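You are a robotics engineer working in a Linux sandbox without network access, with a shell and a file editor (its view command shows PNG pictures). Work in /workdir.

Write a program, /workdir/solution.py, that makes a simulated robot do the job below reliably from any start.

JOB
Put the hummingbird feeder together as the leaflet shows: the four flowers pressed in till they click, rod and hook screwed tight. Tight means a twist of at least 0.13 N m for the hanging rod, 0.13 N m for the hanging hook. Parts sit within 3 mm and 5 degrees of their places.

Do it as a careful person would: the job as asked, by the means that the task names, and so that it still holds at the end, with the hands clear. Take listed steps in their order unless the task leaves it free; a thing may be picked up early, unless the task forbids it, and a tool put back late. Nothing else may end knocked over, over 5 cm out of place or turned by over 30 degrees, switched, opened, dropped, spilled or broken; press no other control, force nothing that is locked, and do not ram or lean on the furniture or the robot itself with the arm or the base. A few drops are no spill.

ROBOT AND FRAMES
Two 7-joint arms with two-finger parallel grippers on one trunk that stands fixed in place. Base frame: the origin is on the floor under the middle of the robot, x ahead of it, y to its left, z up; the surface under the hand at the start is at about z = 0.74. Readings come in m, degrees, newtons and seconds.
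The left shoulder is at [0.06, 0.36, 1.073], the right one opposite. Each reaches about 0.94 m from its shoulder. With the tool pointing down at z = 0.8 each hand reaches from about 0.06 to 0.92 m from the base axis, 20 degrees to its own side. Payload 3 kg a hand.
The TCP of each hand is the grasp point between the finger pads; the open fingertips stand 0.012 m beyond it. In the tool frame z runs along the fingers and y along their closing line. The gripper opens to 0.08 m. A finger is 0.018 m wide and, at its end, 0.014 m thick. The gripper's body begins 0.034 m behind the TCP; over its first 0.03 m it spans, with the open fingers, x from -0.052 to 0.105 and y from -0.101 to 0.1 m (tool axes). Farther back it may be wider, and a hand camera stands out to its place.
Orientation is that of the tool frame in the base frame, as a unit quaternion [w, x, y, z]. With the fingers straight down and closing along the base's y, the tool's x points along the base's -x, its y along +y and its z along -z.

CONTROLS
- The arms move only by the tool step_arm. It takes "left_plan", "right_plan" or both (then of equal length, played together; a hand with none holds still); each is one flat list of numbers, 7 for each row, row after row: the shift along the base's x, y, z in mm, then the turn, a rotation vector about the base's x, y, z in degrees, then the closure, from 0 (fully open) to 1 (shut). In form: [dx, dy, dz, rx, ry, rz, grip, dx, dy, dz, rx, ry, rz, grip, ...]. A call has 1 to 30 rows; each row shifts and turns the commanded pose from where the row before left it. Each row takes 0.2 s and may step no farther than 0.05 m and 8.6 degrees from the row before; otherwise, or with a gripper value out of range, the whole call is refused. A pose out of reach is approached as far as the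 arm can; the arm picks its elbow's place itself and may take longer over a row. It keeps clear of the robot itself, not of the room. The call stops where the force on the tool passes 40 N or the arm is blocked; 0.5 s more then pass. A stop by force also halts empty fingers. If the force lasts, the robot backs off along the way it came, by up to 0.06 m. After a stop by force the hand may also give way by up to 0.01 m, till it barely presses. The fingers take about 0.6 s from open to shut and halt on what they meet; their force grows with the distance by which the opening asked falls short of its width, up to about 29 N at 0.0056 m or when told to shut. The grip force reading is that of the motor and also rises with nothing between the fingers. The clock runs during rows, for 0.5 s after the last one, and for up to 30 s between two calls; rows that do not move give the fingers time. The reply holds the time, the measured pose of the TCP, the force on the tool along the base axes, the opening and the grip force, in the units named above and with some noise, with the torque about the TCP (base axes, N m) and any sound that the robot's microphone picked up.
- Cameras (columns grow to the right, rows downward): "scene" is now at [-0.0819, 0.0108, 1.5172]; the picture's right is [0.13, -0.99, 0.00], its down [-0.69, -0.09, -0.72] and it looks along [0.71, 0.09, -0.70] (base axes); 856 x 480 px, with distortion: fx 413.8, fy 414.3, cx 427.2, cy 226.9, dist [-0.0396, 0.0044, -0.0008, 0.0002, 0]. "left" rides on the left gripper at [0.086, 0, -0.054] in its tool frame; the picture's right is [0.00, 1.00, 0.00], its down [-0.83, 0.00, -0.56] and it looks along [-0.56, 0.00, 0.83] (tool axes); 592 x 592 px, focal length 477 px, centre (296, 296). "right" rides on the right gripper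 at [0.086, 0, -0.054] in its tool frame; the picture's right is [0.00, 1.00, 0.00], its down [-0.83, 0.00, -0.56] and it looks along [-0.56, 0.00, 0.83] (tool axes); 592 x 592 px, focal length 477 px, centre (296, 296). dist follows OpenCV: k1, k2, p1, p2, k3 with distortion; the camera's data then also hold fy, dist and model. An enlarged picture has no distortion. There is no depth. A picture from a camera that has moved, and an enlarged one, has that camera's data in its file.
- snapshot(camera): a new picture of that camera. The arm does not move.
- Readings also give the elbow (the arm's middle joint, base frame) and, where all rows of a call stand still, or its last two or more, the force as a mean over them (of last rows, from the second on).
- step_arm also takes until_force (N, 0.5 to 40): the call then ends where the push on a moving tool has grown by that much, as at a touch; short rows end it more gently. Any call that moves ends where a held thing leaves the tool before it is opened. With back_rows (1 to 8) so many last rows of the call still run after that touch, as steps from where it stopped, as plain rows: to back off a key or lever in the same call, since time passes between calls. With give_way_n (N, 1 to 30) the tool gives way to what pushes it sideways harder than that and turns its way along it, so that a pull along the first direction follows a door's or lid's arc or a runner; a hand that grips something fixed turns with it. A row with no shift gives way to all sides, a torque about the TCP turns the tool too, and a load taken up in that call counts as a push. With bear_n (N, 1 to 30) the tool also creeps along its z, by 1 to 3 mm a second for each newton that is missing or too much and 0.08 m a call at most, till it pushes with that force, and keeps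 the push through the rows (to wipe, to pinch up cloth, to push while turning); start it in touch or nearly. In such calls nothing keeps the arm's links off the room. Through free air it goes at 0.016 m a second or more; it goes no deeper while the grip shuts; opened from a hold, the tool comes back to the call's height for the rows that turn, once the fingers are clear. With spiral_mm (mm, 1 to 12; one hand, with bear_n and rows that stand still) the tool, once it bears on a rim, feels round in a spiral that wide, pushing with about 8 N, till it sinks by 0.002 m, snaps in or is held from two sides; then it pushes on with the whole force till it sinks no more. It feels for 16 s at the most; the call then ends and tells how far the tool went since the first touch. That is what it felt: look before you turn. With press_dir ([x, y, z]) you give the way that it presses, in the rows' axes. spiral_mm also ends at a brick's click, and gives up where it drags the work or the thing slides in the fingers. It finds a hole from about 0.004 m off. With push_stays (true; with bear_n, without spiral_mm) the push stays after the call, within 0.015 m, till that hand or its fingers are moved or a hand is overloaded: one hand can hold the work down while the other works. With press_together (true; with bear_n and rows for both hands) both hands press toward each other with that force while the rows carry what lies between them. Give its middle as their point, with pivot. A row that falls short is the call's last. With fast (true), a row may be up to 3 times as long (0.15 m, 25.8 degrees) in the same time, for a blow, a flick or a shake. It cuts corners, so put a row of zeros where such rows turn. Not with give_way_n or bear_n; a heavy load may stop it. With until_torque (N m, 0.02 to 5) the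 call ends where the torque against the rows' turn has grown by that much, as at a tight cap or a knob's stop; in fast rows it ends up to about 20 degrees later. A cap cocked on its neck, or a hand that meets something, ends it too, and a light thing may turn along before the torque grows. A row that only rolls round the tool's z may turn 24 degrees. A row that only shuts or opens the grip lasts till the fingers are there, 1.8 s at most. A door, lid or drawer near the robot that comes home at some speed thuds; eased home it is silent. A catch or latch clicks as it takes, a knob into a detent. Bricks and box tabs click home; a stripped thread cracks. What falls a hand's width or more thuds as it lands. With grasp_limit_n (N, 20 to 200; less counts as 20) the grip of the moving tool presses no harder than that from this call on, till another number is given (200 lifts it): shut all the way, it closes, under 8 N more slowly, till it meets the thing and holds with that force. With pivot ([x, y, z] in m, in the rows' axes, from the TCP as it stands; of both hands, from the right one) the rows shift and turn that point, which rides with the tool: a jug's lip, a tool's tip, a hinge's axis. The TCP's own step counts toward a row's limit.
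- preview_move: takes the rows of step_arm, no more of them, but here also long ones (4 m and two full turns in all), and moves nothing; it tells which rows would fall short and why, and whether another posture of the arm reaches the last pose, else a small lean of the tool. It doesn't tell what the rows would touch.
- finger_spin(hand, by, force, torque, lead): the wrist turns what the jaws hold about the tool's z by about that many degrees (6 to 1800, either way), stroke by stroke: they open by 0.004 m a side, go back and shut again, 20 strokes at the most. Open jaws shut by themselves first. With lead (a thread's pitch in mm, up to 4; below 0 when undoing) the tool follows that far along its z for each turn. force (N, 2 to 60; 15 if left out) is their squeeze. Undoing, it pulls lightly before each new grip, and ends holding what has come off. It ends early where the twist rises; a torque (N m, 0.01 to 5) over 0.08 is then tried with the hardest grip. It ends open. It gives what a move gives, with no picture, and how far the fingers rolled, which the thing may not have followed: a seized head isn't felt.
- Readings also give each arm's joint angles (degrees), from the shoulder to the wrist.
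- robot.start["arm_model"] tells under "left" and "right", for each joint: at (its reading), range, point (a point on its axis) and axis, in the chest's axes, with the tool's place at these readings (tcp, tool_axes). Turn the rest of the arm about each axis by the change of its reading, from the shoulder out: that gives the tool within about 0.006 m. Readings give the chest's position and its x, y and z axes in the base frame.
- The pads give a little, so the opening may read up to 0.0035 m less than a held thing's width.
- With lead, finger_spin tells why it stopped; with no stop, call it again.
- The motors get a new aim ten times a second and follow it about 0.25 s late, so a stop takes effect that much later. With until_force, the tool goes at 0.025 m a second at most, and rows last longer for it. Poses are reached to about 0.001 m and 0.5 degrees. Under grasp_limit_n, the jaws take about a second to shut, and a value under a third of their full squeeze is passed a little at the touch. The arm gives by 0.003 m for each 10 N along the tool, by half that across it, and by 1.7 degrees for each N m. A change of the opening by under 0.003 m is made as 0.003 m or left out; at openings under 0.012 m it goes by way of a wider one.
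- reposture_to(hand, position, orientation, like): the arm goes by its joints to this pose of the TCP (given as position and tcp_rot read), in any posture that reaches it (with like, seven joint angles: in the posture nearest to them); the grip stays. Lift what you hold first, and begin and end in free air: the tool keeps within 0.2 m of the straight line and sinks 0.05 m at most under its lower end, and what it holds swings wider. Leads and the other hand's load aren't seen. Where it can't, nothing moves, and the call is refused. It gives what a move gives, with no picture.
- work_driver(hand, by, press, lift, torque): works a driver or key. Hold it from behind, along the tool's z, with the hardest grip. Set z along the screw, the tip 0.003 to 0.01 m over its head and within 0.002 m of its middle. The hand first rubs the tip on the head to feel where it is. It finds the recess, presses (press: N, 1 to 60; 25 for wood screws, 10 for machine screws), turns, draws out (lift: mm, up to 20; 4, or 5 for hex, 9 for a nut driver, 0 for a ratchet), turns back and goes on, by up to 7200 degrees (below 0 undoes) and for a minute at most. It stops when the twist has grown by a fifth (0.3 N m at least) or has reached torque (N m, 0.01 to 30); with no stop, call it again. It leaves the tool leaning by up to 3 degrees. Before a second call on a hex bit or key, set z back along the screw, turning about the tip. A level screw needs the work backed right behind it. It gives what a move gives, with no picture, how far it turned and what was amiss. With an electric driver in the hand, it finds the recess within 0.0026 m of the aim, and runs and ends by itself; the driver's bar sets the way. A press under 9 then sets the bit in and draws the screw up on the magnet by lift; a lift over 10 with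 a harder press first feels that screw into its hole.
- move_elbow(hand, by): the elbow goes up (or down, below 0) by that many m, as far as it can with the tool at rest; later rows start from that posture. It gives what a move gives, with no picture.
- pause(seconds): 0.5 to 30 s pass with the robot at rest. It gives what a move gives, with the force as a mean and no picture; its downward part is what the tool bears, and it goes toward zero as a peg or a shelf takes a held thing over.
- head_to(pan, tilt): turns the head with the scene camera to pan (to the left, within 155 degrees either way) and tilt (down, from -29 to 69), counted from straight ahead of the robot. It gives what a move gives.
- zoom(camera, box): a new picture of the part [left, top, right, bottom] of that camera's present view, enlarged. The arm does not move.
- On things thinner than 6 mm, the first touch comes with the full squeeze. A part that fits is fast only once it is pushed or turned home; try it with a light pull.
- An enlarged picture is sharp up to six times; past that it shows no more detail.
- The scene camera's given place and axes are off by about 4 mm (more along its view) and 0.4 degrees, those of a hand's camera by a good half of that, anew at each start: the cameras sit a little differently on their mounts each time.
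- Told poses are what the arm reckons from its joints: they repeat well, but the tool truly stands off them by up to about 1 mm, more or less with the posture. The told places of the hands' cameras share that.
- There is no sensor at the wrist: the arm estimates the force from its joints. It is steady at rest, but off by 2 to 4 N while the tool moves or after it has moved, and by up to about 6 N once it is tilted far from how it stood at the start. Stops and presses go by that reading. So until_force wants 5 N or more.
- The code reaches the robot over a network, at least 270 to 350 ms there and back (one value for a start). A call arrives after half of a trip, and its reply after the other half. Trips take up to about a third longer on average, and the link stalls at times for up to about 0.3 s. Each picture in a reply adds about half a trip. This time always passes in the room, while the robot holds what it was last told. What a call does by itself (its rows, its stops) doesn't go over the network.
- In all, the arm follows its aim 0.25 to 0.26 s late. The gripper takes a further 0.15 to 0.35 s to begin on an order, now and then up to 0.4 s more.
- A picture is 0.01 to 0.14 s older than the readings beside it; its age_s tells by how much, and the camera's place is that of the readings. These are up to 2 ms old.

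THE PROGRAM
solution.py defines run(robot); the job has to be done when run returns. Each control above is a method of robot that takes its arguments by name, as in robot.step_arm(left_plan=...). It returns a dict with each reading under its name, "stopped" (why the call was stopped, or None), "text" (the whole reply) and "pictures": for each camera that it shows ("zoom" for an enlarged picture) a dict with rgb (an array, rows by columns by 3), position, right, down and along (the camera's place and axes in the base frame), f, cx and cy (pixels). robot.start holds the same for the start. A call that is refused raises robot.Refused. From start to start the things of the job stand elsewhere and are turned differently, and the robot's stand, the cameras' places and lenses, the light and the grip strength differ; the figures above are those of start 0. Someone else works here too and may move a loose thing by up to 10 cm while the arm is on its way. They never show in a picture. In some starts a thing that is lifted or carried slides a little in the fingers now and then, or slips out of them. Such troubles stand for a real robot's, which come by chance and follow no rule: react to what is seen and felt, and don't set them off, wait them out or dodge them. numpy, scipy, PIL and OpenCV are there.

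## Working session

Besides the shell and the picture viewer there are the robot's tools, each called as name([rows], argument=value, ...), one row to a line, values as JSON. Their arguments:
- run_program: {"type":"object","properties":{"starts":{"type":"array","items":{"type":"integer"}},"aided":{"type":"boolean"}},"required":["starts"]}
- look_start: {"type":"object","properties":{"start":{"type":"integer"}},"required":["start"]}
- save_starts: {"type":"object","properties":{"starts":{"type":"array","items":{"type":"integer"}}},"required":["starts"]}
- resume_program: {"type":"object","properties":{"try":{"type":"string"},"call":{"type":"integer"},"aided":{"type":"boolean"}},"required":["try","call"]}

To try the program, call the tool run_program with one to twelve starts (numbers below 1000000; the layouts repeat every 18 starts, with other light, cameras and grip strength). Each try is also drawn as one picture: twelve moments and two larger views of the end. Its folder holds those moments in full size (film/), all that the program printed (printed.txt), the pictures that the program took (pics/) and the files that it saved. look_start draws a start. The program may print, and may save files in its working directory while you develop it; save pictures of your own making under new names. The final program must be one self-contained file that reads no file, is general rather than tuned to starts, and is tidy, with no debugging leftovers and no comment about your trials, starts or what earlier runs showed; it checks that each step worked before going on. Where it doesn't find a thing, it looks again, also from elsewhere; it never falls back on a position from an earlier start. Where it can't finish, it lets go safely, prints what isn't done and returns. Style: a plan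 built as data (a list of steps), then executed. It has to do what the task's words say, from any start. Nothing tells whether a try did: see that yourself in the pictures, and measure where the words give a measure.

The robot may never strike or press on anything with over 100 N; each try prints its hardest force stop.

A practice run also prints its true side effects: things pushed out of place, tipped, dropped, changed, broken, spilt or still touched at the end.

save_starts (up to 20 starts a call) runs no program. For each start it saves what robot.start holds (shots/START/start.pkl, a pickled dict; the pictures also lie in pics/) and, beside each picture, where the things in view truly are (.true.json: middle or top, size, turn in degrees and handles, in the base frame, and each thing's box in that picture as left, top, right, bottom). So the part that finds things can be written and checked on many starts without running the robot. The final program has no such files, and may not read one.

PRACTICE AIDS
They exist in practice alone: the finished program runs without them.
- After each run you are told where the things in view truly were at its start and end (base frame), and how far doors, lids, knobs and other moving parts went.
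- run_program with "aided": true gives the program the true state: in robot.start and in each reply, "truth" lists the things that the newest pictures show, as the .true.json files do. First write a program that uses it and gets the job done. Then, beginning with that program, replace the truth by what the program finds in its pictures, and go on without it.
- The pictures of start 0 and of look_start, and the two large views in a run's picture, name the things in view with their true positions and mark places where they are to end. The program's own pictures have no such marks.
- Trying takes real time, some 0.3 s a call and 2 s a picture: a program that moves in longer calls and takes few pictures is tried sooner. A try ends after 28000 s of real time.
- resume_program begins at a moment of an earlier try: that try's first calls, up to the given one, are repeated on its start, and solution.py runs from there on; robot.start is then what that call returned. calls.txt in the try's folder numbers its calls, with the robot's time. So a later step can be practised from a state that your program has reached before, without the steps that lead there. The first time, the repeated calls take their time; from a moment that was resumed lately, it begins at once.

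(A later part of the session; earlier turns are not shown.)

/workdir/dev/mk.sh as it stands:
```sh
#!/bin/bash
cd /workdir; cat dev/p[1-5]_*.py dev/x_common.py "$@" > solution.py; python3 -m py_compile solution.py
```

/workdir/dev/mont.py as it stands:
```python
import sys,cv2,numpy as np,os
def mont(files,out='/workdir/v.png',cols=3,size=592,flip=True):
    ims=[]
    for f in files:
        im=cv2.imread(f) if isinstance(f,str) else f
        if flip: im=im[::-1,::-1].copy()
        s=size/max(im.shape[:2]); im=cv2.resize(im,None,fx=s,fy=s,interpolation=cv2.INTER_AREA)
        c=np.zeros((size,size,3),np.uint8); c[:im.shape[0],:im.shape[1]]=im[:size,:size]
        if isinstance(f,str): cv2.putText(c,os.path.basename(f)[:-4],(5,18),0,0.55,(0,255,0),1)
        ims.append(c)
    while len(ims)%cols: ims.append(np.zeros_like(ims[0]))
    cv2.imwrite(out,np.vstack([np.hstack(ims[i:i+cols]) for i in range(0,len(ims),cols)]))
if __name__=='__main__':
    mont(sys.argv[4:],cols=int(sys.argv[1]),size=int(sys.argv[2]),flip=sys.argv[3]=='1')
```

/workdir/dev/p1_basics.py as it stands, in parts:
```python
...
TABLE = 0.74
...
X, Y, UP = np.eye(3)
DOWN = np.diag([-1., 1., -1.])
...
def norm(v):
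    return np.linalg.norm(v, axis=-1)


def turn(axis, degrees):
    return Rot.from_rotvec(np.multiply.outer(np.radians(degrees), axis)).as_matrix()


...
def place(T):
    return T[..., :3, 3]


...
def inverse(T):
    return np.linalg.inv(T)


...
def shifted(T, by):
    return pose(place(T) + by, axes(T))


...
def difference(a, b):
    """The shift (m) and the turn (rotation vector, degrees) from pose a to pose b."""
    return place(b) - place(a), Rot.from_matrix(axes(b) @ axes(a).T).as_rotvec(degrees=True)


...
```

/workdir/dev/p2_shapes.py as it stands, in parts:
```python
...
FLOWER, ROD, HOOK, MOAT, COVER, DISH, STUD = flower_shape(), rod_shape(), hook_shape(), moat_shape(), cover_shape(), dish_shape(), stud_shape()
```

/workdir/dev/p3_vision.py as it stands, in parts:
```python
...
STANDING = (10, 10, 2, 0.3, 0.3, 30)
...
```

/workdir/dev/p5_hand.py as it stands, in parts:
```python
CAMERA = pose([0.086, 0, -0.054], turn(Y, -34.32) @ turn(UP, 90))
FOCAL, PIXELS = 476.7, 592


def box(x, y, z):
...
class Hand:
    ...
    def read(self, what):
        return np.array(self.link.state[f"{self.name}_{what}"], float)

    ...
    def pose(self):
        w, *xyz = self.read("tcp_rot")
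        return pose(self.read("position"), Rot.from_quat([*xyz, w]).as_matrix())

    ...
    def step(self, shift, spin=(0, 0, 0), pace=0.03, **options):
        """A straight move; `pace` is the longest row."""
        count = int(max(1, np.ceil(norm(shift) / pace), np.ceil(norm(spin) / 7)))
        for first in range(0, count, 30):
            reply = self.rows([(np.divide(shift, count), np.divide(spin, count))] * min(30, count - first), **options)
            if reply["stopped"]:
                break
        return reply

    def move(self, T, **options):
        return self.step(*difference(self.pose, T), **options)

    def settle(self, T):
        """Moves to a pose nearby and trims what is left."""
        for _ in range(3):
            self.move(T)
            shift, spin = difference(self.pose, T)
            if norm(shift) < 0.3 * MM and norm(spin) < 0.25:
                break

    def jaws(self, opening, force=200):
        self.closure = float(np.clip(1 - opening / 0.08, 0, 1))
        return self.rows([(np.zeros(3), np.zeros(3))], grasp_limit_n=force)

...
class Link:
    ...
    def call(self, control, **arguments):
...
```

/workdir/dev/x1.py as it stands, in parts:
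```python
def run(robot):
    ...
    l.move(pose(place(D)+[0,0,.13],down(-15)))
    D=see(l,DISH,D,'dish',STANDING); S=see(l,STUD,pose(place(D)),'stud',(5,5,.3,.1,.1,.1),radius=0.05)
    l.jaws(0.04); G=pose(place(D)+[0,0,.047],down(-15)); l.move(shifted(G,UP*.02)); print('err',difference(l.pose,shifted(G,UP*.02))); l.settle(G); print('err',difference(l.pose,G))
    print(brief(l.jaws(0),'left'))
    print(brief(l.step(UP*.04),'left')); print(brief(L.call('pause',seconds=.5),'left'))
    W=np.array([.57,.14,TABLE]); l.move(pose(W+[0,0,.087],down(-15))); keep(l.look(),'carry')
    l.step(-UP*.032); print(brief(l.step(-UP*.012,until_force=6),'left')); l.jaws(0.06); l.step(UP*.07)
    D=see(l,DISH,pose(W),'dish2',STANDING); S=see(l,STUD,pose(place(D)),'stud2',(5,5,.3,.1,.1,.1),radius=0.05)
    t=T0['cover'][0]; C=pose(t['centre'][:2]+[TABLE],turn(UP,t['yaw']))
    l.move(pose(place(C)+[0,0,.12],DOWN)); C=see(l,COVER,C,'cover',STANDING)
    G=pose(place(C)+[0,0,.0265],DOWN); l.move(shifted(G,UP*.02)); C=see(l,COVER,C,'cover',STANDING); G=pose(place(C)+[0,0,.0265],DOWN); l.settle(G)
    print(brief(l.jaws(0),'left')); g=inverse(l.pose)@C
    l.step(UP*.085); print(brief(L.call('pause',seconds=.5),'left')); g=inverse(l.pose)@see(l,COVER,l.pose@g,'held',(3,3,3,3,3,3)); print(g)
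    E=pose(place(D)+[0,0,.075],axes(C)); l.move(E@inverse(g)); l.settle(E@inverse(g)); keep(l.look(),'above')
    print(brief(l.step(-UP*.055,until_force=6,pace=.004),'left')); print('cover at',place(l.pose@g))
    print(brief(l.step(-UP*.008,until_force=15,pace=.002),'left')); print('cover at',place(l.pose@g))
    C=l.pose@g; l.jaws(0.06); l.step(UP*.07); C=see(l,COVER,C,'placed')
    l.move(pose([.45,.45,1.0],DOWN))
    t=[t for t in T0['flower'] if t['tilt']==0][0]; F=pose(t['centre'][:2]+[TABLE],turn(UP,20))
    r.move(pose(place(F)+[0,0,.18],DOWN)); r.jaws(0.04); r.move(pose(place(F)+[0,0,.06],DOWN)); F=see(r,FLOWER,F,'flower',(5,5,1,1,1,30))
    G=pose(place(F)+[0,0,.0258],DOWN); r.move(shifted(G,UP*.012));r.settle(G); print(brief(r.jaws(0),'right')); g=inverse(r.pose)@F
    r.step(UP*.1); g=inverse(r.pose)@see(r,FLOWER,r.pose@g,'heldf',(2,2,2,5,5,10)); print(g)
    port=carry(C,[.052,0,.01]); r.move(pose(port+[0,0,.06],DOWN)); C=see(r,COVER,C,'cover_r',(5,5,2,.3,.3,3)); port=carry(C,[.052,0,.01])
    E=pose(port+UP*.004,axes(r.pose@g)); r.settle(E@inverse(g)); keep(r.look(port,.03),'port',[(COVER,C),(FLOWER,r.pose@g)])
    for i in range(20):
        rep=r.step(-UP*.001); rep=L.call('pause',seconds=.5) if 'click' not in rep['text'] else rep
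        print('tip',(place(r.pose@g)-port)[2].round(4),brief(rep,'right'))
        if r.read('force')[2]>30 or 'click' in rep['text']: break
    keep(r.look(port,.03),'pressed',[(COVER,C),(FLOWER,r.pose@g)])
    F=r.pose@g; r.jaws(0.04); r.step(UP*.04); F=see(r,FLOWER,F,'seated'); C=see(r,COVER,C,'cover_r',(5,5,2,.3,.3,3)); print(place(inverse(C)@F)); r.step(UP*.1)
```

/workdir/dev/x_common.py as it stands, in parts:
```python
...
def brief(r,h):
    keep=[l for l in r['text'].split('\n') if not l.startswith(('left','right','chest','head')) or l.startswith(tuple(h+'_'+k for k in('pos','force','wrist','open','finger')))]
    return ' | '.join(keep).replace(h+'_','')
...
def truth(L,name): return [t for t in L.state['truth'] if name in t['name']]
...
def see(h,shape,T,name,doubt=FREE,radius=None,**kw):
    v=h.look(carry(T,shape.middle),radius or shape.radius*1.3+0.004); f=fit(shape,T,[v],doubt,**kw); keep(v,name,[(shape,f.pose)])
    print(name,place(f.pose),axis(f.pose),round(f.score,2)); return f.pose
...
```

```bash
cd /workdir/runs/006_start1; head -42 printed.txt | cut -c1-260; python3 ../../dev/mont.py 5 350 1 k*.png
```

```text
1.0 0.9735449735449735
dish [0.7869 0.1157 0.7405] [0.0021 0.0001 1.    ] 1.0
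stud [0.7872 0.1155 0.7405] [ 0.     -0.0001  1.    ] 0.62
err (array([ 0.0005, -0.0003, -0.0014]), array([-0.0837,  0.2422,  0.1741]))
err (array([0.0006, 0.0001, 0.0002]), array([ 0.0837, -0.2422,  0.1741]))
clock: 16.0 | position: [0.7863, 0.1155, 0.7874] | force: [-0.5, -0.1, -0.2] | wrist_torque: [-0.16, 0.2, 0.0] | opening: 0.013 | finger_force: 42.7
clock: 17.2 | position: [0.7866, 0.1159, 0.8268] | force: [-0.2, -0.4, -2.8] | wrist_torque: [-0.03, 0.2, -0.01] | opening: 0.013 | finger_force: 42.8
clock: 18.6 | position: [0.7865, 0.1158, 0.8275] | force: [0.3, -0.5, -2.2] | wrist_torque: [-0.01, 0.15, 0.05] | opening: 0.013 | finger_force: 43.3
clock: 24.6 | position: [0.5703, 0.1394, 0.7874] | force: [0.3, 0.1, -1.0] | wrist_torque: [-0.24, 0.27, 0.18] | opening: 0.013 | finger_force: 42.5 | stopped in row 1 (left hand): the force on the tool changed by as much as was asked; the commanded pose now l
dish2 [0.5703 0.1396 0.7399] [0.0009 0.     1.    ] 0.98
stud2 [0.5704 0.1395 0.7399] [-0.     -0.0001  1.    ] 0.6
cover [0.6554 0.3336 0.7404] [-0.001   0.0023  1.    ] 0.97
cover [0.6549 0.3348 0.7402] [-0.001   0.0023  1.    ] 0.03
clock: 39.5 | position: [0.655, 0.3347, 0.7689] | force: [-1.0, -0.8, 3.9] | wrist_torque: [0.14, 0.17, -0.12] | opening: 0.0034 | finger_force: 43.4
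clock: 42.4 | position: [0.6546, 0.3349, 0.8429] | force: [-0.8, 0.2, -2.6] | wrist_torque: [-0.08, 0.07, -0.02] | opening: 0.0 | finger_force: 33.2
held [0.6545 0.3346 0.8141] [-0.0029  0.0036  1.    ] 0.03
[[ 0.1308 -0.9914  0.0029  0.0001]
 [-0.9914 -0.1308  0.0016 -0.0002]
 [-0.0012 -0.0031 -1.      0.0288]
 [ 0.      0.      0.      1.    ]]
clock: 52.3 | position: [0.5714, 0.14, 0.8164] | force: [-0.4, -0.2, -1.3] | wrist_torque: [0.02, 0.37, 0.05] | opening: 0.0 | finger_force: 32.6 | stopped in row 9 (left hand): the force on the tool changed by as much as was asked; the commanded pose now lies
cover at [0.5712 0.1397 0.7876]
clock: 53.8 | position: [0.5712, 0.1398, 0.8164] | force: [-0.5, 0.2, -0.6] | wrist_torque: [-0.18, 0.22, -0.03] | opening: 0.0 | finger_force: 33.3 | stopped in row 3 (left hand): the force on the tool changed by as much as was asked; the commanded pose now l
cover at [0.571  0.1395 0.7876]
placed [0.573  0.1406 0.7885] [-0.0511 -0.0549  0.9972] 0.02
flower [ 0.6383 -0.1201  0.7414] [-0.0114  0.0017  0.9999] 1.0
clock: 75.1 | position: [0.6382, -0.1211, 0.7653] | force: [-1.6, -1.0, 15.2] | wrist_torque: [0.05, -0.01, 0.08] | opening: 0.0146 | finger_force: 42.7
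heldf [ 0.6368 -0.1224  0.8328] [ 0.0126 -0.0014  0.9999] 0.74
[[-0.948   0.3183 -0.0026 -0.0006]
 [ 0.3182  0.948   0.0085 -0.0002]
 [ 0.0052  0.0073 -1.      0.0249]
 [ 0.      0.      0.      1.    ]]
cover_r [0.5739 0.1394 0.7885] [-0.0508 -0.0552  0.9972] 0.01
tip 0.0031 clock: 87.3 | position: [0.5639, 0.0877, 0.8231] | force: [0.5, -0.2, 1.6] | wrist_torque: [0.01, 0.13, 0.19] | opening: 0.0146 | finger_force: 43.0
tip 0.0021 clock: 89.8 | position: [0.5638, 0.0876, 0.8221] | force: [0.4, -0.7, 1.9] | wrist_torque: [0.1, 0.11, 0.14] | opening: 0.0146 | finger_force: 43.2
tip 0.001 clock: 92.3 | position: [0.5639, 0.0874, 0.821] | force: [0.0, -0.3, 2.1] | wrist_torque: [-0.19, 0.05, 0.04] | opening: 0.0146 | finger_force: 43.1
tip 0.0002 clock: 94.8 | position: [0.5639, 0.0876, 0.8202] | force: [-0.2, -0.4, 2.1] | wrist_torque: [-0.1, 0.1, 0.13] | opening: 0.0146 | finger_force: 43.0
tip -0.0008 clock: 97.2 | position: [0.5638, 0.0875, 0.8192] | force: [-0.2, 0.1, 2.8] | wrist_torque: [-0.13, -0.06, -0.04] | opening: 0.0146 | finger_force: 43.2
tip -0.0019 clock: 99.6 | position: [0.564, 0.0877, 0.8181] | force: [-0.3, 0.2, 2.8] | wrist_torque: [-0.07, -0.03, 0.03] | opening: 0.0146 | finger_force: 43.9
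tip -0.003 clock: 102.2 | position: [0.564, 0.0875, 0.817] | force: [-0.4, 0.1, 2.5] | wrist_torque: [-0.19, -0.16, 0.01] | opening: 0.0146 | finger_force: 42.8
tip -0.0041 clock: 104.8 | position: [0.564, 0.0876, 0.8159] | force: [0.1, 0.3, 2.2] | wrist_torque: [-0.14, 0.1, 0.04] | opening: 0.0146 | finger_force: 43.4
tip -0.0049 clock: 107.2 | position: [0.564, 0.0874, 0.8151] | force: [-0.1, 0.0, 1.9] | wrist_torque: [0.06, 0.06, 0.08] | opening: 0.0146 | finger_force: 42.7
```

View /workdir/v.png

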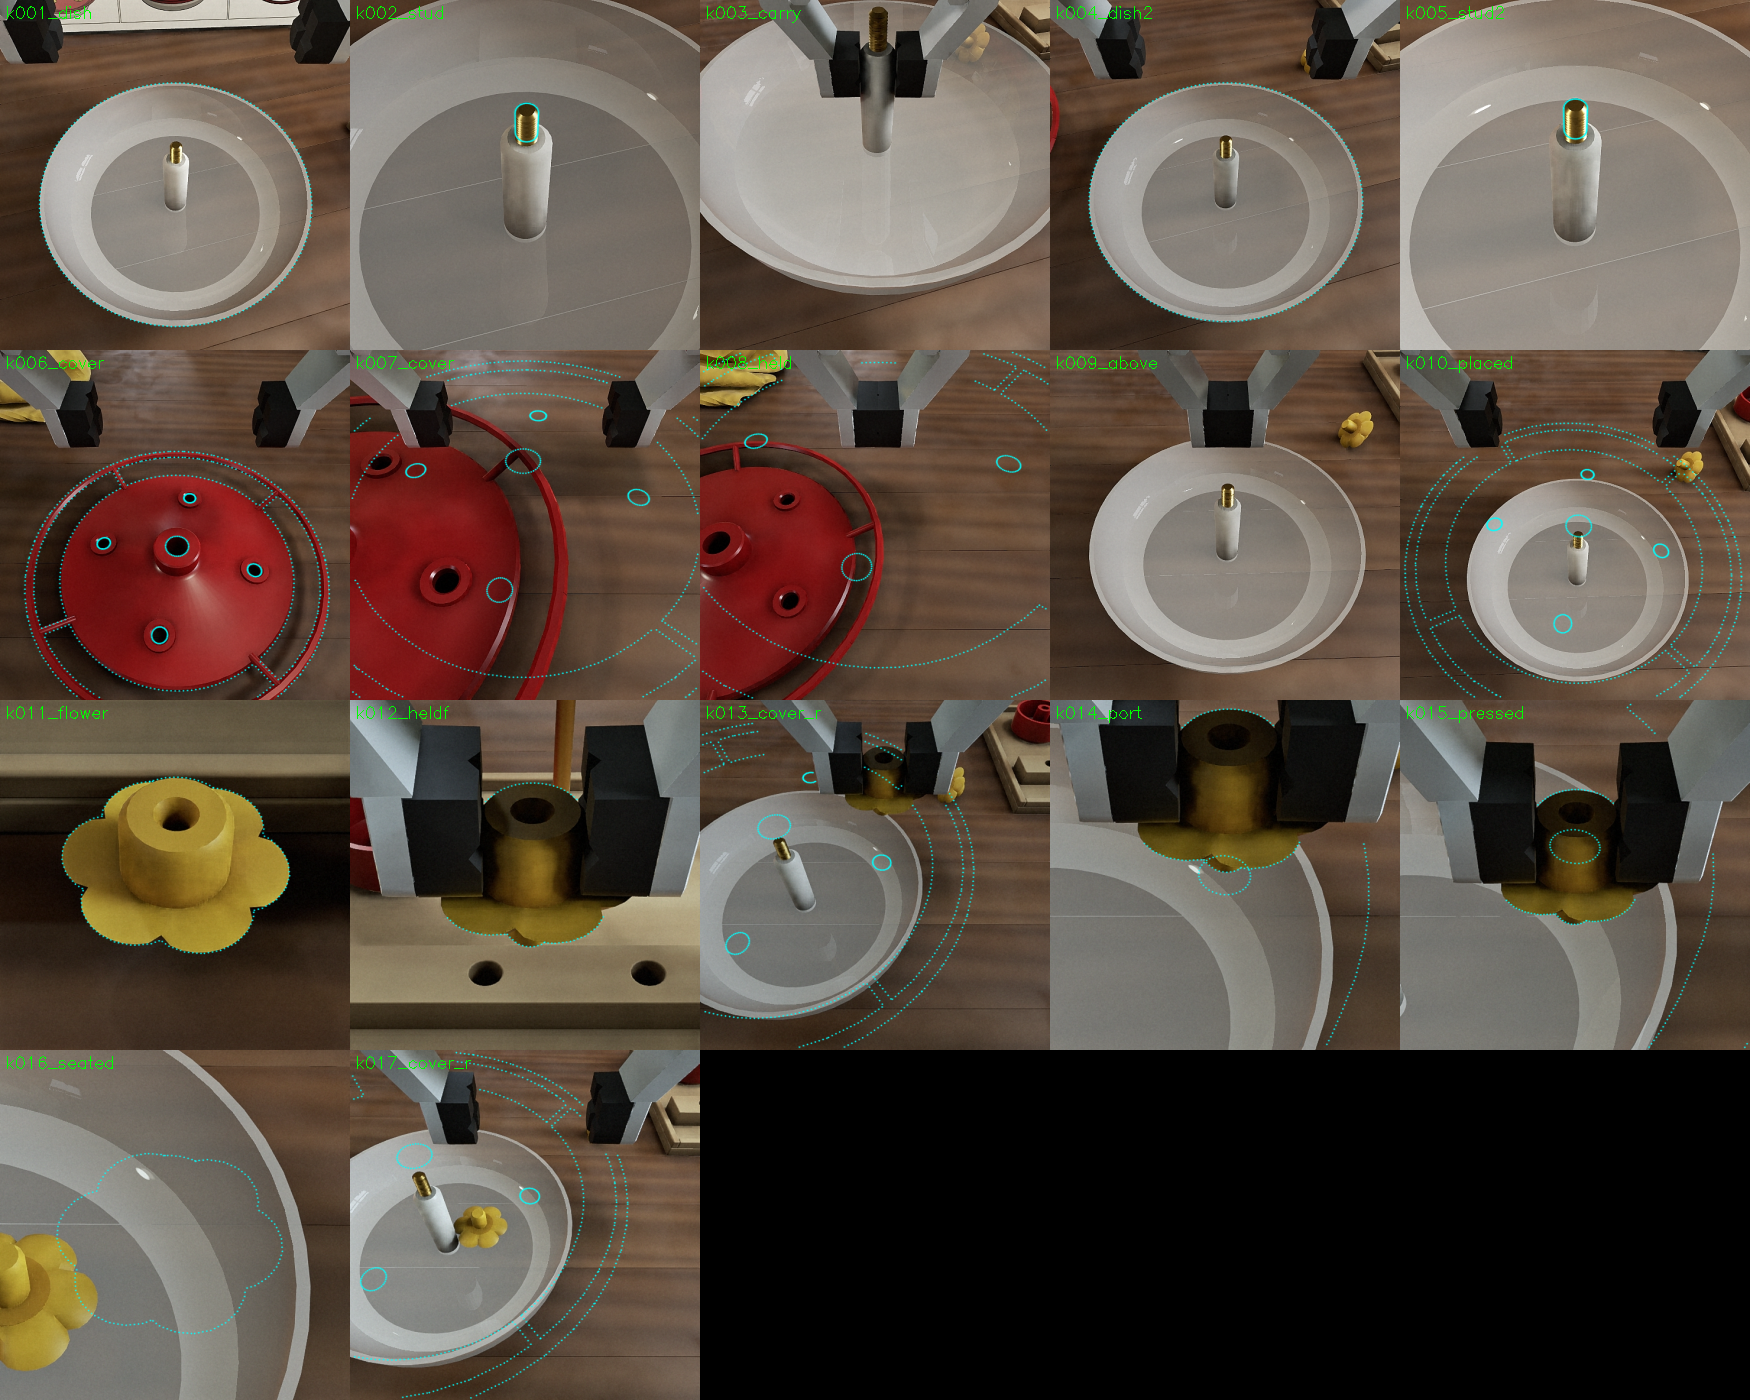

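```bash
cd /workdir; grep -m1 -o "stopped in row 1.*" runs/006_start1/printed.txt; python3 - <<'EOF'
s=open('dev/p5_hand.py').read()
s=s.replace('''        count = int(max(1, np.ceil(norm(shift) / pace), np.ceil(norm(spin) / 7)))
        for first in range(0, count, 30):
            reply = self.rows([(np.divide(shift, count), np.divide(spin, count))] * min(30, count - first), **options)
''','''        count = int(max(1, np.ceil(norm(shift) / pace), np.ceil(norm(spin) / 7)))
        rows = [(np.divide(shift, count), np.divide(spin, count))] * count + [STILL] * 2
        for first in range(0, len(rows), 30):
            reply = self.rows(rows[first:first + 30], **options)
''')
s=s.replace("self.rows([(np.zeros(3), np.zeros(3))], grasp","self.rows([STILL], grasp")
s=s.replace("FOCAL, PIXELS = 476.7, 592\n","FOCAL, PIXELS = 476.7, 592\nSTILL = (np.zeros(3), np.zeros(3))\n")
open('dev/p5_hand.py','w').write(s)
s=open('dev/x1.py').read()
a=s.index("    t=T0['cover'][0]"); b=s.index("    print(brief(l.jaws(0),'left')); g=inverse(l.pose)@C")
s=s[:a]+'''    t=T0['cover'][0]
    for _ in range(3):
        C=pose(t['centre'][:2]+[TABLE],turn(UP,t['yaw']))
        l.move(pose(place(C)+[0,0,.12],DOWN)); C=see(l,COVER,C,'cover',STANDING)
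        G=pose(place(C)+[0,0,.0265],DOWN); l.move(shifted(G,UP*.02)); C=see(l,COVER,C,'cover',STANDING)
        L.call('snapshot',camera='scene'); L.call('pause',seconds=.5); t=truth(L,'cover')[0]; print(t)
        if norm(place(C)[:2]-t['centre'][:2])<.003: break
    G=pose(place(C)+[0,0,.0265],DOWN); l.settle(G); print('err',difference(l.pose,G))
'''+s[b:]
s=s.replace("r.settle(G); print(brief(r.jaws(0),'right'))","print('err',difference(r.pose,shifted(G,UP*.012))); r.settle(G); print('err',difference(r.pose,G),r.read('force')); print(brief(r.jaws(0),'right'))")
s=s.replace("rep=r.step(-UP*.001); rep=L.call('pause',seconds=.5) if 'click' not in rep['text'] else rep","rep=r.step(-UP*.001)").replace("range(20)","range(28)")
open('dev/x1.py','w').write(s)
EOF
dev/mk.sh dev/x1.py
```

```text
stopped in row 1 (left hand): the force on the tool changed by as much as was asked; the commanded pose now lies on the row's line, as far along as the tool got
```

run_program(starts=[1], aided=true)

```text
start 1: the program ran to its end; ended at 145 s after 92 calls; force stops 0; side effects: none; picture: runs/007_start1/film.png
truly, at the start (base frame, m): nectar dish middle [0.787, 0.116, 0.772], turned -88.0 degrees; feeder cover middle [0.655, 0.334, 0.752], turned -101.0 degrees; ant moat middle [0.767, -0.073, 0.76], turned -90.0 degrees; feeder flower middle [0.678, 0.029, 0.753], turned 14.0 degrees; feeder flower middle [0.638, -0.12, 0.751], turned 171.0 degrees; feeder flower middle [0.827, -0.26, 0.751], turned 171.0 degrees; feeder flower middle [0.641, -0.163, 0.751], turned -82.0 degrees; hanging rod middle [0.767, -0.135, 0.812], turned -90.0 degrees; hanging hook middle [0.671, -0.219, 0.778], turned -43.0 degrees; feeder parts board middle [0.735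, -0.135, 0.753], turned -90.0 degrees
truly, at the end (base frame, m): nectar dish middle [0.785, 0.122, 0.772], turned -88.0 degrees; feeder cover middle [0.568, 0.141, 0.752], turned -101.0 degrees; ant moat middle [0.767, -0.073, 0.76], turned -90.0 degrees; feeder flower middle [0.678, 0.029, 0.753], turned 14.0 degrees; feeder flower middle [0.558, 0.09, 0.754], turned 169.0 degrees; feeder flower middle [0.827, -0.26, 0.751], turned 171.0 degrees; feeder flower middle [0.587, -0.395, 0.753], turned 73.0 degrees; hanging rod middle [0.767, -0.135, 0.812], turned -90.0 degrees; hanging hook middle [0.671, -0.219, 0.778], turned -43.0 degrees; feeder parts board middle [0.735, -0.135, 0.753], turned -90.0 degrees
rque: [-0.02, -0.02, 0.03] | opening: 0.027 | finger_force: 43.4
tip -0.0025 clock: 116.5 | position: [0.5559, 0.0897, 0.7615] | force: [-1.6, -1.2, 7.1] | wrist_torque: [-0.02, -0.01, 0.03] | opening: 0.027 | finger_force: 43.8
tip -0.0025 clock: 118.0 | position: [0.5559, 0.0897, 0.7615] | force: [-2.2, -0.4, 8.8] | wrist_torque: [-0.01, 0.03, -0.02] | opening: 0.027 | finger_force: 43.2
tip -0.0025 clock: 119.5 | position: [0.556, 0.0897, 0.7615] | force: [-2.8, -1.1, 10.8] | wrist_torque: [0.0, 0.04, 0.0] | opening: 0.027 | finger_force: 43.7
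tip -0.0026 clock: 120.9 | position: [0.5563, 0.0898, 0.7614] | force: [-3.2, -1.7, 12.8] | wrist_torque: [0.14, 0.1, -0.05] | opening: 0.027 | finger_force: 43.1
tip -0.0026 clock: 122.5 | position: [0.5563, 0.0898, 0.7614] | force: [-2.2, -1.9, 14.3] | wrist_torque: [0.14, 0.09, -0.03] | opening: 0.027 | finger_force: 42.7
tip -0.0026 clock: 124.0 | position: [0.5563, 0.0898, 0.7614] | force: [-2.9, -2.6, 16.2] | wrist_torque: [0.14, 0.11, -0.03] | opening: 0.027 | finger_force: 42.8
tip -0.0026 clock: 125.7 | position: [0.5563, 0.0898, 0.7614] | force: [-3.7, -3.4, 18.4] | wrist_torque: [0.13, 0.11, -0.05] | opening: 0.027 | finger_force: 43.5
tip -0.0026 clock: 127.2 | position: [0.5563, 0.0898, 0.7614] | force: [-4.5, -4.1, 20.4] | wrist_torque: [0.11, 0.14, -0.03] | opening: 0.027 | finger_force: 42.9
tip -0.0026 clock: 128.7 | position: [0.5566, 0.0902, 0.7614] | force: [-4.4, -3.4, 21.8] | wrist_torque: [0.16, 0.06, 0.0] | opening: 0.027 | finger_force: 43.1
tip -0.0028 clock: 130.2 | position: [0.5569, 0.0906, 0.7612] | force: [-5.4, -4.2, 23.7] | wrist_torque: [0.17, 0.05, -0.08] | opening: 0.027 | finger_force: 42.6
tip -0.0028 clock: 131.7 | position: [0.5569, 0.0906, 0.7612] | force: [-4.9, -5.1, 25.7] | wrist_torque: [0.16, 0.05, -0.06] | opening: 0.027 | finger_force: 43.5
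tip -0.0028 clock: 133.2 | position: [0.5569, 0.0906, 0.7612] | force: [-5.7, -5.7, 27.6] | wrist_torque: [0.15, 0.06, -0.07] | opening: 0.027 | finger_force: 43.2
tip -0.0028 clock: 134.7 | position: [0.557, 0.0907, 0.7612] | force: [-6.4, -6.5, 29.6] | wrist_torque: [0.14, 0.08, -0.07] | opening: 0.027 | finger_force: 43.2
tip -0.0028 clock: 136.2 | position: [0.557, 0.0907, 0.7612] | force: [-6.7, -5.0, 31.1] | wrist_torque: [0.12, 0.09, -0.1] | opening: 0.027 | finger_force: 43.3
seated [0.5587 0.0903 0.743 ] [-0.0106 -0.0004  0.9999] 0.99
cover_r [0.5689 0.1414 0.7407] [-0.0051 -0.0109  0.9999] 0.91
[ 0.0521 -0.0005  0.0029]
```

```bash
cd /workdir/runs/007_start1; cut -c1-240 printed.txt | sed 's/wrist_torque/tq/; s/finger_force/ff/'; python3 ../../dev/mont.py 5 330 1 $(ls k*.png | tail -10)
```

```text
1.0 0.9735449735449735
dish [0.7871 0.1162 0.7402] [ 0.0009 -0.      1.    ] 1.0
stud [0.787  0.1161 0.7403] [ 0.     -0.0001  1.    ] 0.62
err (array([ 0.0001,  0.0005, -0.0003]), array([-0.1136,  0.0149, -0.0681]))
err (array([-0.0003, -0.0002, -0.0005]), array([-0.1136,  0.015 , -0.1816]))
clock: 18.2 | position: [0.7874, 0.1164, 0.7877] | force: [-1.6, 1.2, -1.2] | tq: [-0.25, 0.26, -0.18] | opening: 0.013 | ff: 43.2
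clock: 19.9 | position: [0.7869, 0.1162, 0.8274] | force: [-0.5, -0.1, -1.3] | tq: [-0.23, 0.27, -0.08] | opening: 0.0 | ff: 33.4 | stopped in row 4 (left hand): the held thing left the tool; the commanded pose is now th
clock: 21.4 | position: [0.7869, 0.1162, 0.8272] | force: [-0.4, -0.1, -1.2] | tq: [-0.22, 0.27, -0.08] | opening: 0.0 | ff: 34.0
clock: 28.5 | position: [0.5703, 0.1402, 0.7834] | force: [-0.8, 0.6, -1.1] | tq: [-0.11, -0.01, 0.0] | opening: 0.0 | ff: 33.1
dish2 [0.5703 0.1403 0.74  ] [ 0.     -0.0002  1.    ] 0.04
stud2 [0.5703 0.1403 0.74  ] [ 0. -0.  1.] 0.0
cover [0.6556 0.3342 0.7401] [-0.0008  0.0009  1.    ] 0.95
cover [0.6558 0.3338 0.7401] [-0.0011  0.0015  1.    ] 0.9
{'name': 'feeder cover', 'centre': [0.655, 0.334, 0.752], 'size': [0.192, 0.192, 0.024], 'yaw': -101.0, 'tilt': 0, 'foot_top_z': [0.74, 0.764]}
err (array([ 0.0001, -0.0002,  0.    ]), array([ 0.2292, -0.3438,  0.    ]))
clock: 48.0 | position: [0.6556, 0.3333, 0.7666] | force: [-0.6, 1.0, -0.5] | tq: [-0.22, 0.23, 0.01] | opening: 0.0288 | ff: 43.0
clock: 51.4 | position: [0.6559, 0.3335, 0.8513] | force: [0.6, -0.4, -1.5] | tq: [-0.04, 0.21, -0.1] | opening: 0.0288 | ff: 43.0
held [0.6561 0.3335 0.8248] [-0.0039  0.0018  1.    ] 0.81
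[[ 0.197  -0.9803  0.0119 -0.0004]
 [-0.9804 -0.197   0.0038 -0.    ]
 [-0.0014 -0.0125 -0.9999  0.0265]
 [ 0.      0.      0.      1.    ]]
clock: 64.2 | position: [0.5699, 0.1406, 0.7875] | force: [-0.7, 0.1, -1.2] | tq: [-0.1, 0.18, 0.11] | opening: 0.0288 | ff: 42.7
cover at [0.57   0.1406 0.761 ]
clock: 66.3 | position: [0.5698, 0.1407, 0.779] | force: [-0.2, -0.5, -3.5] | tq: [-0.11, 0.19, 0.08] | opening: 0.0288 | ff: 43.0
cover at [0.5699 0.1407 0.7525]
placed [0.5684 0.1403 0.7416] [-0.0054 -0.0213  0.9998] 0.48
flower [ 0.6382 -0.1202  0.741 ] [-0.0116  0.0016  0.9999] 1.0
err (array([ 0.0004,  0.0003, -0.0005]), array([0., 0., 0.]))
err (array([ 0.0003, -0.0055, -0.0034]), array([0.2292, 0.3438, 0.    ])) [-7.   9.1 29.2]
clock: 89.9 | position: [0.6361, -0.1218, 0.7545] | force: [-0.1, -0.5, 0.9] | tq: [0.26, 0.09, -0.1] | opening: 0.027 | ff: 43.0
heldf [ 0.6382 -0.1218  0.8398] [-0.003  -0.0079  1.    ] 0.73
[[-0.9407  0.3391  0.011  -0.0026]
 [ 0.3392  0.9406  0.0141 -0.0002]
 [-0.0056  0.017  -0.9998  0.0146]
 [ 0.      0.      0.      1.    ]]
cover_r [0.5679 0.1403 0.7403] [-0.0029 -0.0156  0.9999] 0.74
tip 0.0026 clock: 102.8 | position: [0.5555, 0.0895, 0.7666] | force: [-0.4, -1.4, 0.9] | tq: [0.2, 0.16, -0.04] | opening: 0.027 | ff: 43.8
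tip 0.0016 clock: 104.3 | position: [0.5555, 0.0896, 0.7656] | force: [-0.3, -1.1, 0.7] | tq: [0.14, 0.07, -0.09] | opening: 0.027 | ff: 42.9
tip 0.0005 clock: 106.0 | position: [0.5554, 0.0893, 0.7645] | force: [-0.3, -0.9, 0.2] | tq: [-0.03, 0.05, -0.01] | opening: 0.027 | ff: 42.4
tip -0.0004 clock: 107.5 | position: [0.5554, 0.0893, 0.7636] | force: [-0.3, -0.9, 0.4] | tq: [0.02, 0.08, 0.12] | opening: 0.027 | ff: 43.1
tip -0.0013 clock: 109.0 | position: [0.5554, 0.0895, 0.7627] | force: [0.2, -0.5, 0.6] | tq: [-0.09, 0.02, 0.14] | opening: 0.027 | ff: 42.6
tip -0.0022 clock: 110.5 | position: [0.5555, 0.0892, 0.7618] | force: [0.0, 0.1, 0.6] | tq: [-0.04, -0.02, -0.08] | opening: 0.027 | ff: 43.0
tip -0.0024 clock: 112.0 | position: [0.5556, 0.0894, 0.7616] | force: [-0.1, 0.3, 2.6] | tq: [0.0, -0.02, 0.03] | opening: 0.027 | ff: 42.8
tip -0.0024 clock: 113.5 | position: [0.5557, 0.0895, 0.7616] | force: [-1.0, -0.6, 5.1] | tq: [0.04, -0.03, 0.0] | opening: 0.027 | ff: 42.7
tip -0.0025 clock: 115.0 | position: [0.5559, 0.0897, 0.7615] | force: [-1.7, -1.1, 7.1] | tq: [-0.02, -0.02, 0.03] | opening: 0.027 | ff: 43.4
tip -0.0025 clock: 116.5 | position: [0.5559, 0.0897, 0.7615] | force: [-1.6, -1.2, 7.1] | tq: [-0.02, -0.01, 0.03] | opening: 0.027 | ff: 43.8
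tip -0.0025 clock: 118.0 | position: [0.5559, 0.0897, 0.7615] | force: [-2.2, -0.4, 8.8] | tq: [-0.01, 0.03, -0.02] | opening: 0.027 | ff: 43.2
tip -0.0025 clock: 119.5 | position: [0.556, 0.0897, 0.7615] | force: [-2.8, -1.1, 10.8] | tq: [0.0, 0.04, 0.0] | opening: 0.027 | ff: 43.7
tip -0.0026 clock: 120.9 | position: [0.5563, 0.0898, 0.7614] | force: [-3.2, -1.7, 12.8] | tq: [0.14, 0.1, -0.05] | opening: 0.027 | ff: 43.1
tip -0.0026 clock: 122.5 | position: [0.5563, 0.0898, 0.7614] | force: [-2.2, -1.9, 14.3] | tq: [0.14, 0.09, -0.03] | opening: 0.027 | ff: 42.7
tip -0.0026 clock: 124.0 | position: [0.5563, 0.0898, 0.7614] | force: [-2.9, -2.6, 16.2] | tq: [0.14, 0.11, -0.03] | opening: 0.027 | ff: 42.8
tip -0.0026 clock: 125.7 | position: [0.5563, 0.0898, 0.7614] | force: [-3.7, -3.4, 18.4] | tq: [0.13, 0.11, -0.05] | opening: 0.027 | ff: 43.5
tip -0.0026 clock: 127.2 | position: [0.5563, 0.0898, 0.7614] | force: [-4.5, -4.1, 20.4] | tq: [0.11, 0.14, -0.03] | opening: 0.027 | ff: 42.9
tip -0.0026 clock: 128.7 | position: [0.5566, 0.0902, 0.7614] | force: [-4.4, -3.4, 21.8] | tq: [0.16, 0.06, 0.0] | opening: 0.027 | ff: 43.1
tip -0.0028 clock: 130.2 | position: [0.5569, 0.0906, 0.7612] | force: [-5.4, -4.2, 23.7] | tq: [0.17, 0.05, -0.08] | opening: 0.027 | ff: 42.6
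tip -0.0028 clock: 131.7 | position: [0.5569, 0.0906, 0.7612] | force: [-4.9, -5.1, 25.7] | tq: [0.16, 0.05, -0.06] | opening: 0.027 | ff: 43.5
tip -0.0028 clock: 133.2 | position: [0.5569, 0.0906, 0.7612] | force: [-5.7, -5.7, 27.6] | tq: [0.15, 0.06, -0.07] | opening: 0.027 | ff: 43.2
tip -0.0028 clock: 134.7 | position: [0.557, 0.0907, 0.7612] | force: [-6.4, -6.5, 29.6] | tq: [0.14, 0.08, -0.07] | opening: 0.027 | ff: 43.2
tip -0.0028 clock: 136.2 | position: [0.557, 0.0907, 0.7612] | force: [-6.7, -5.0, 31.1] | tq: [0.12, 0.09, -0.1] | opening: 0.027 | ff: 43.3
seated [0.5587 0.0903 0.743 ] [-0.0106 -0.0004  0.9999] 0.99
cover_r [0.5689 0.1414 0.7407] [-0.0051 -0.0109  0.9999] 0.91
[ 0.0521 -0.0005  0.0029]
```

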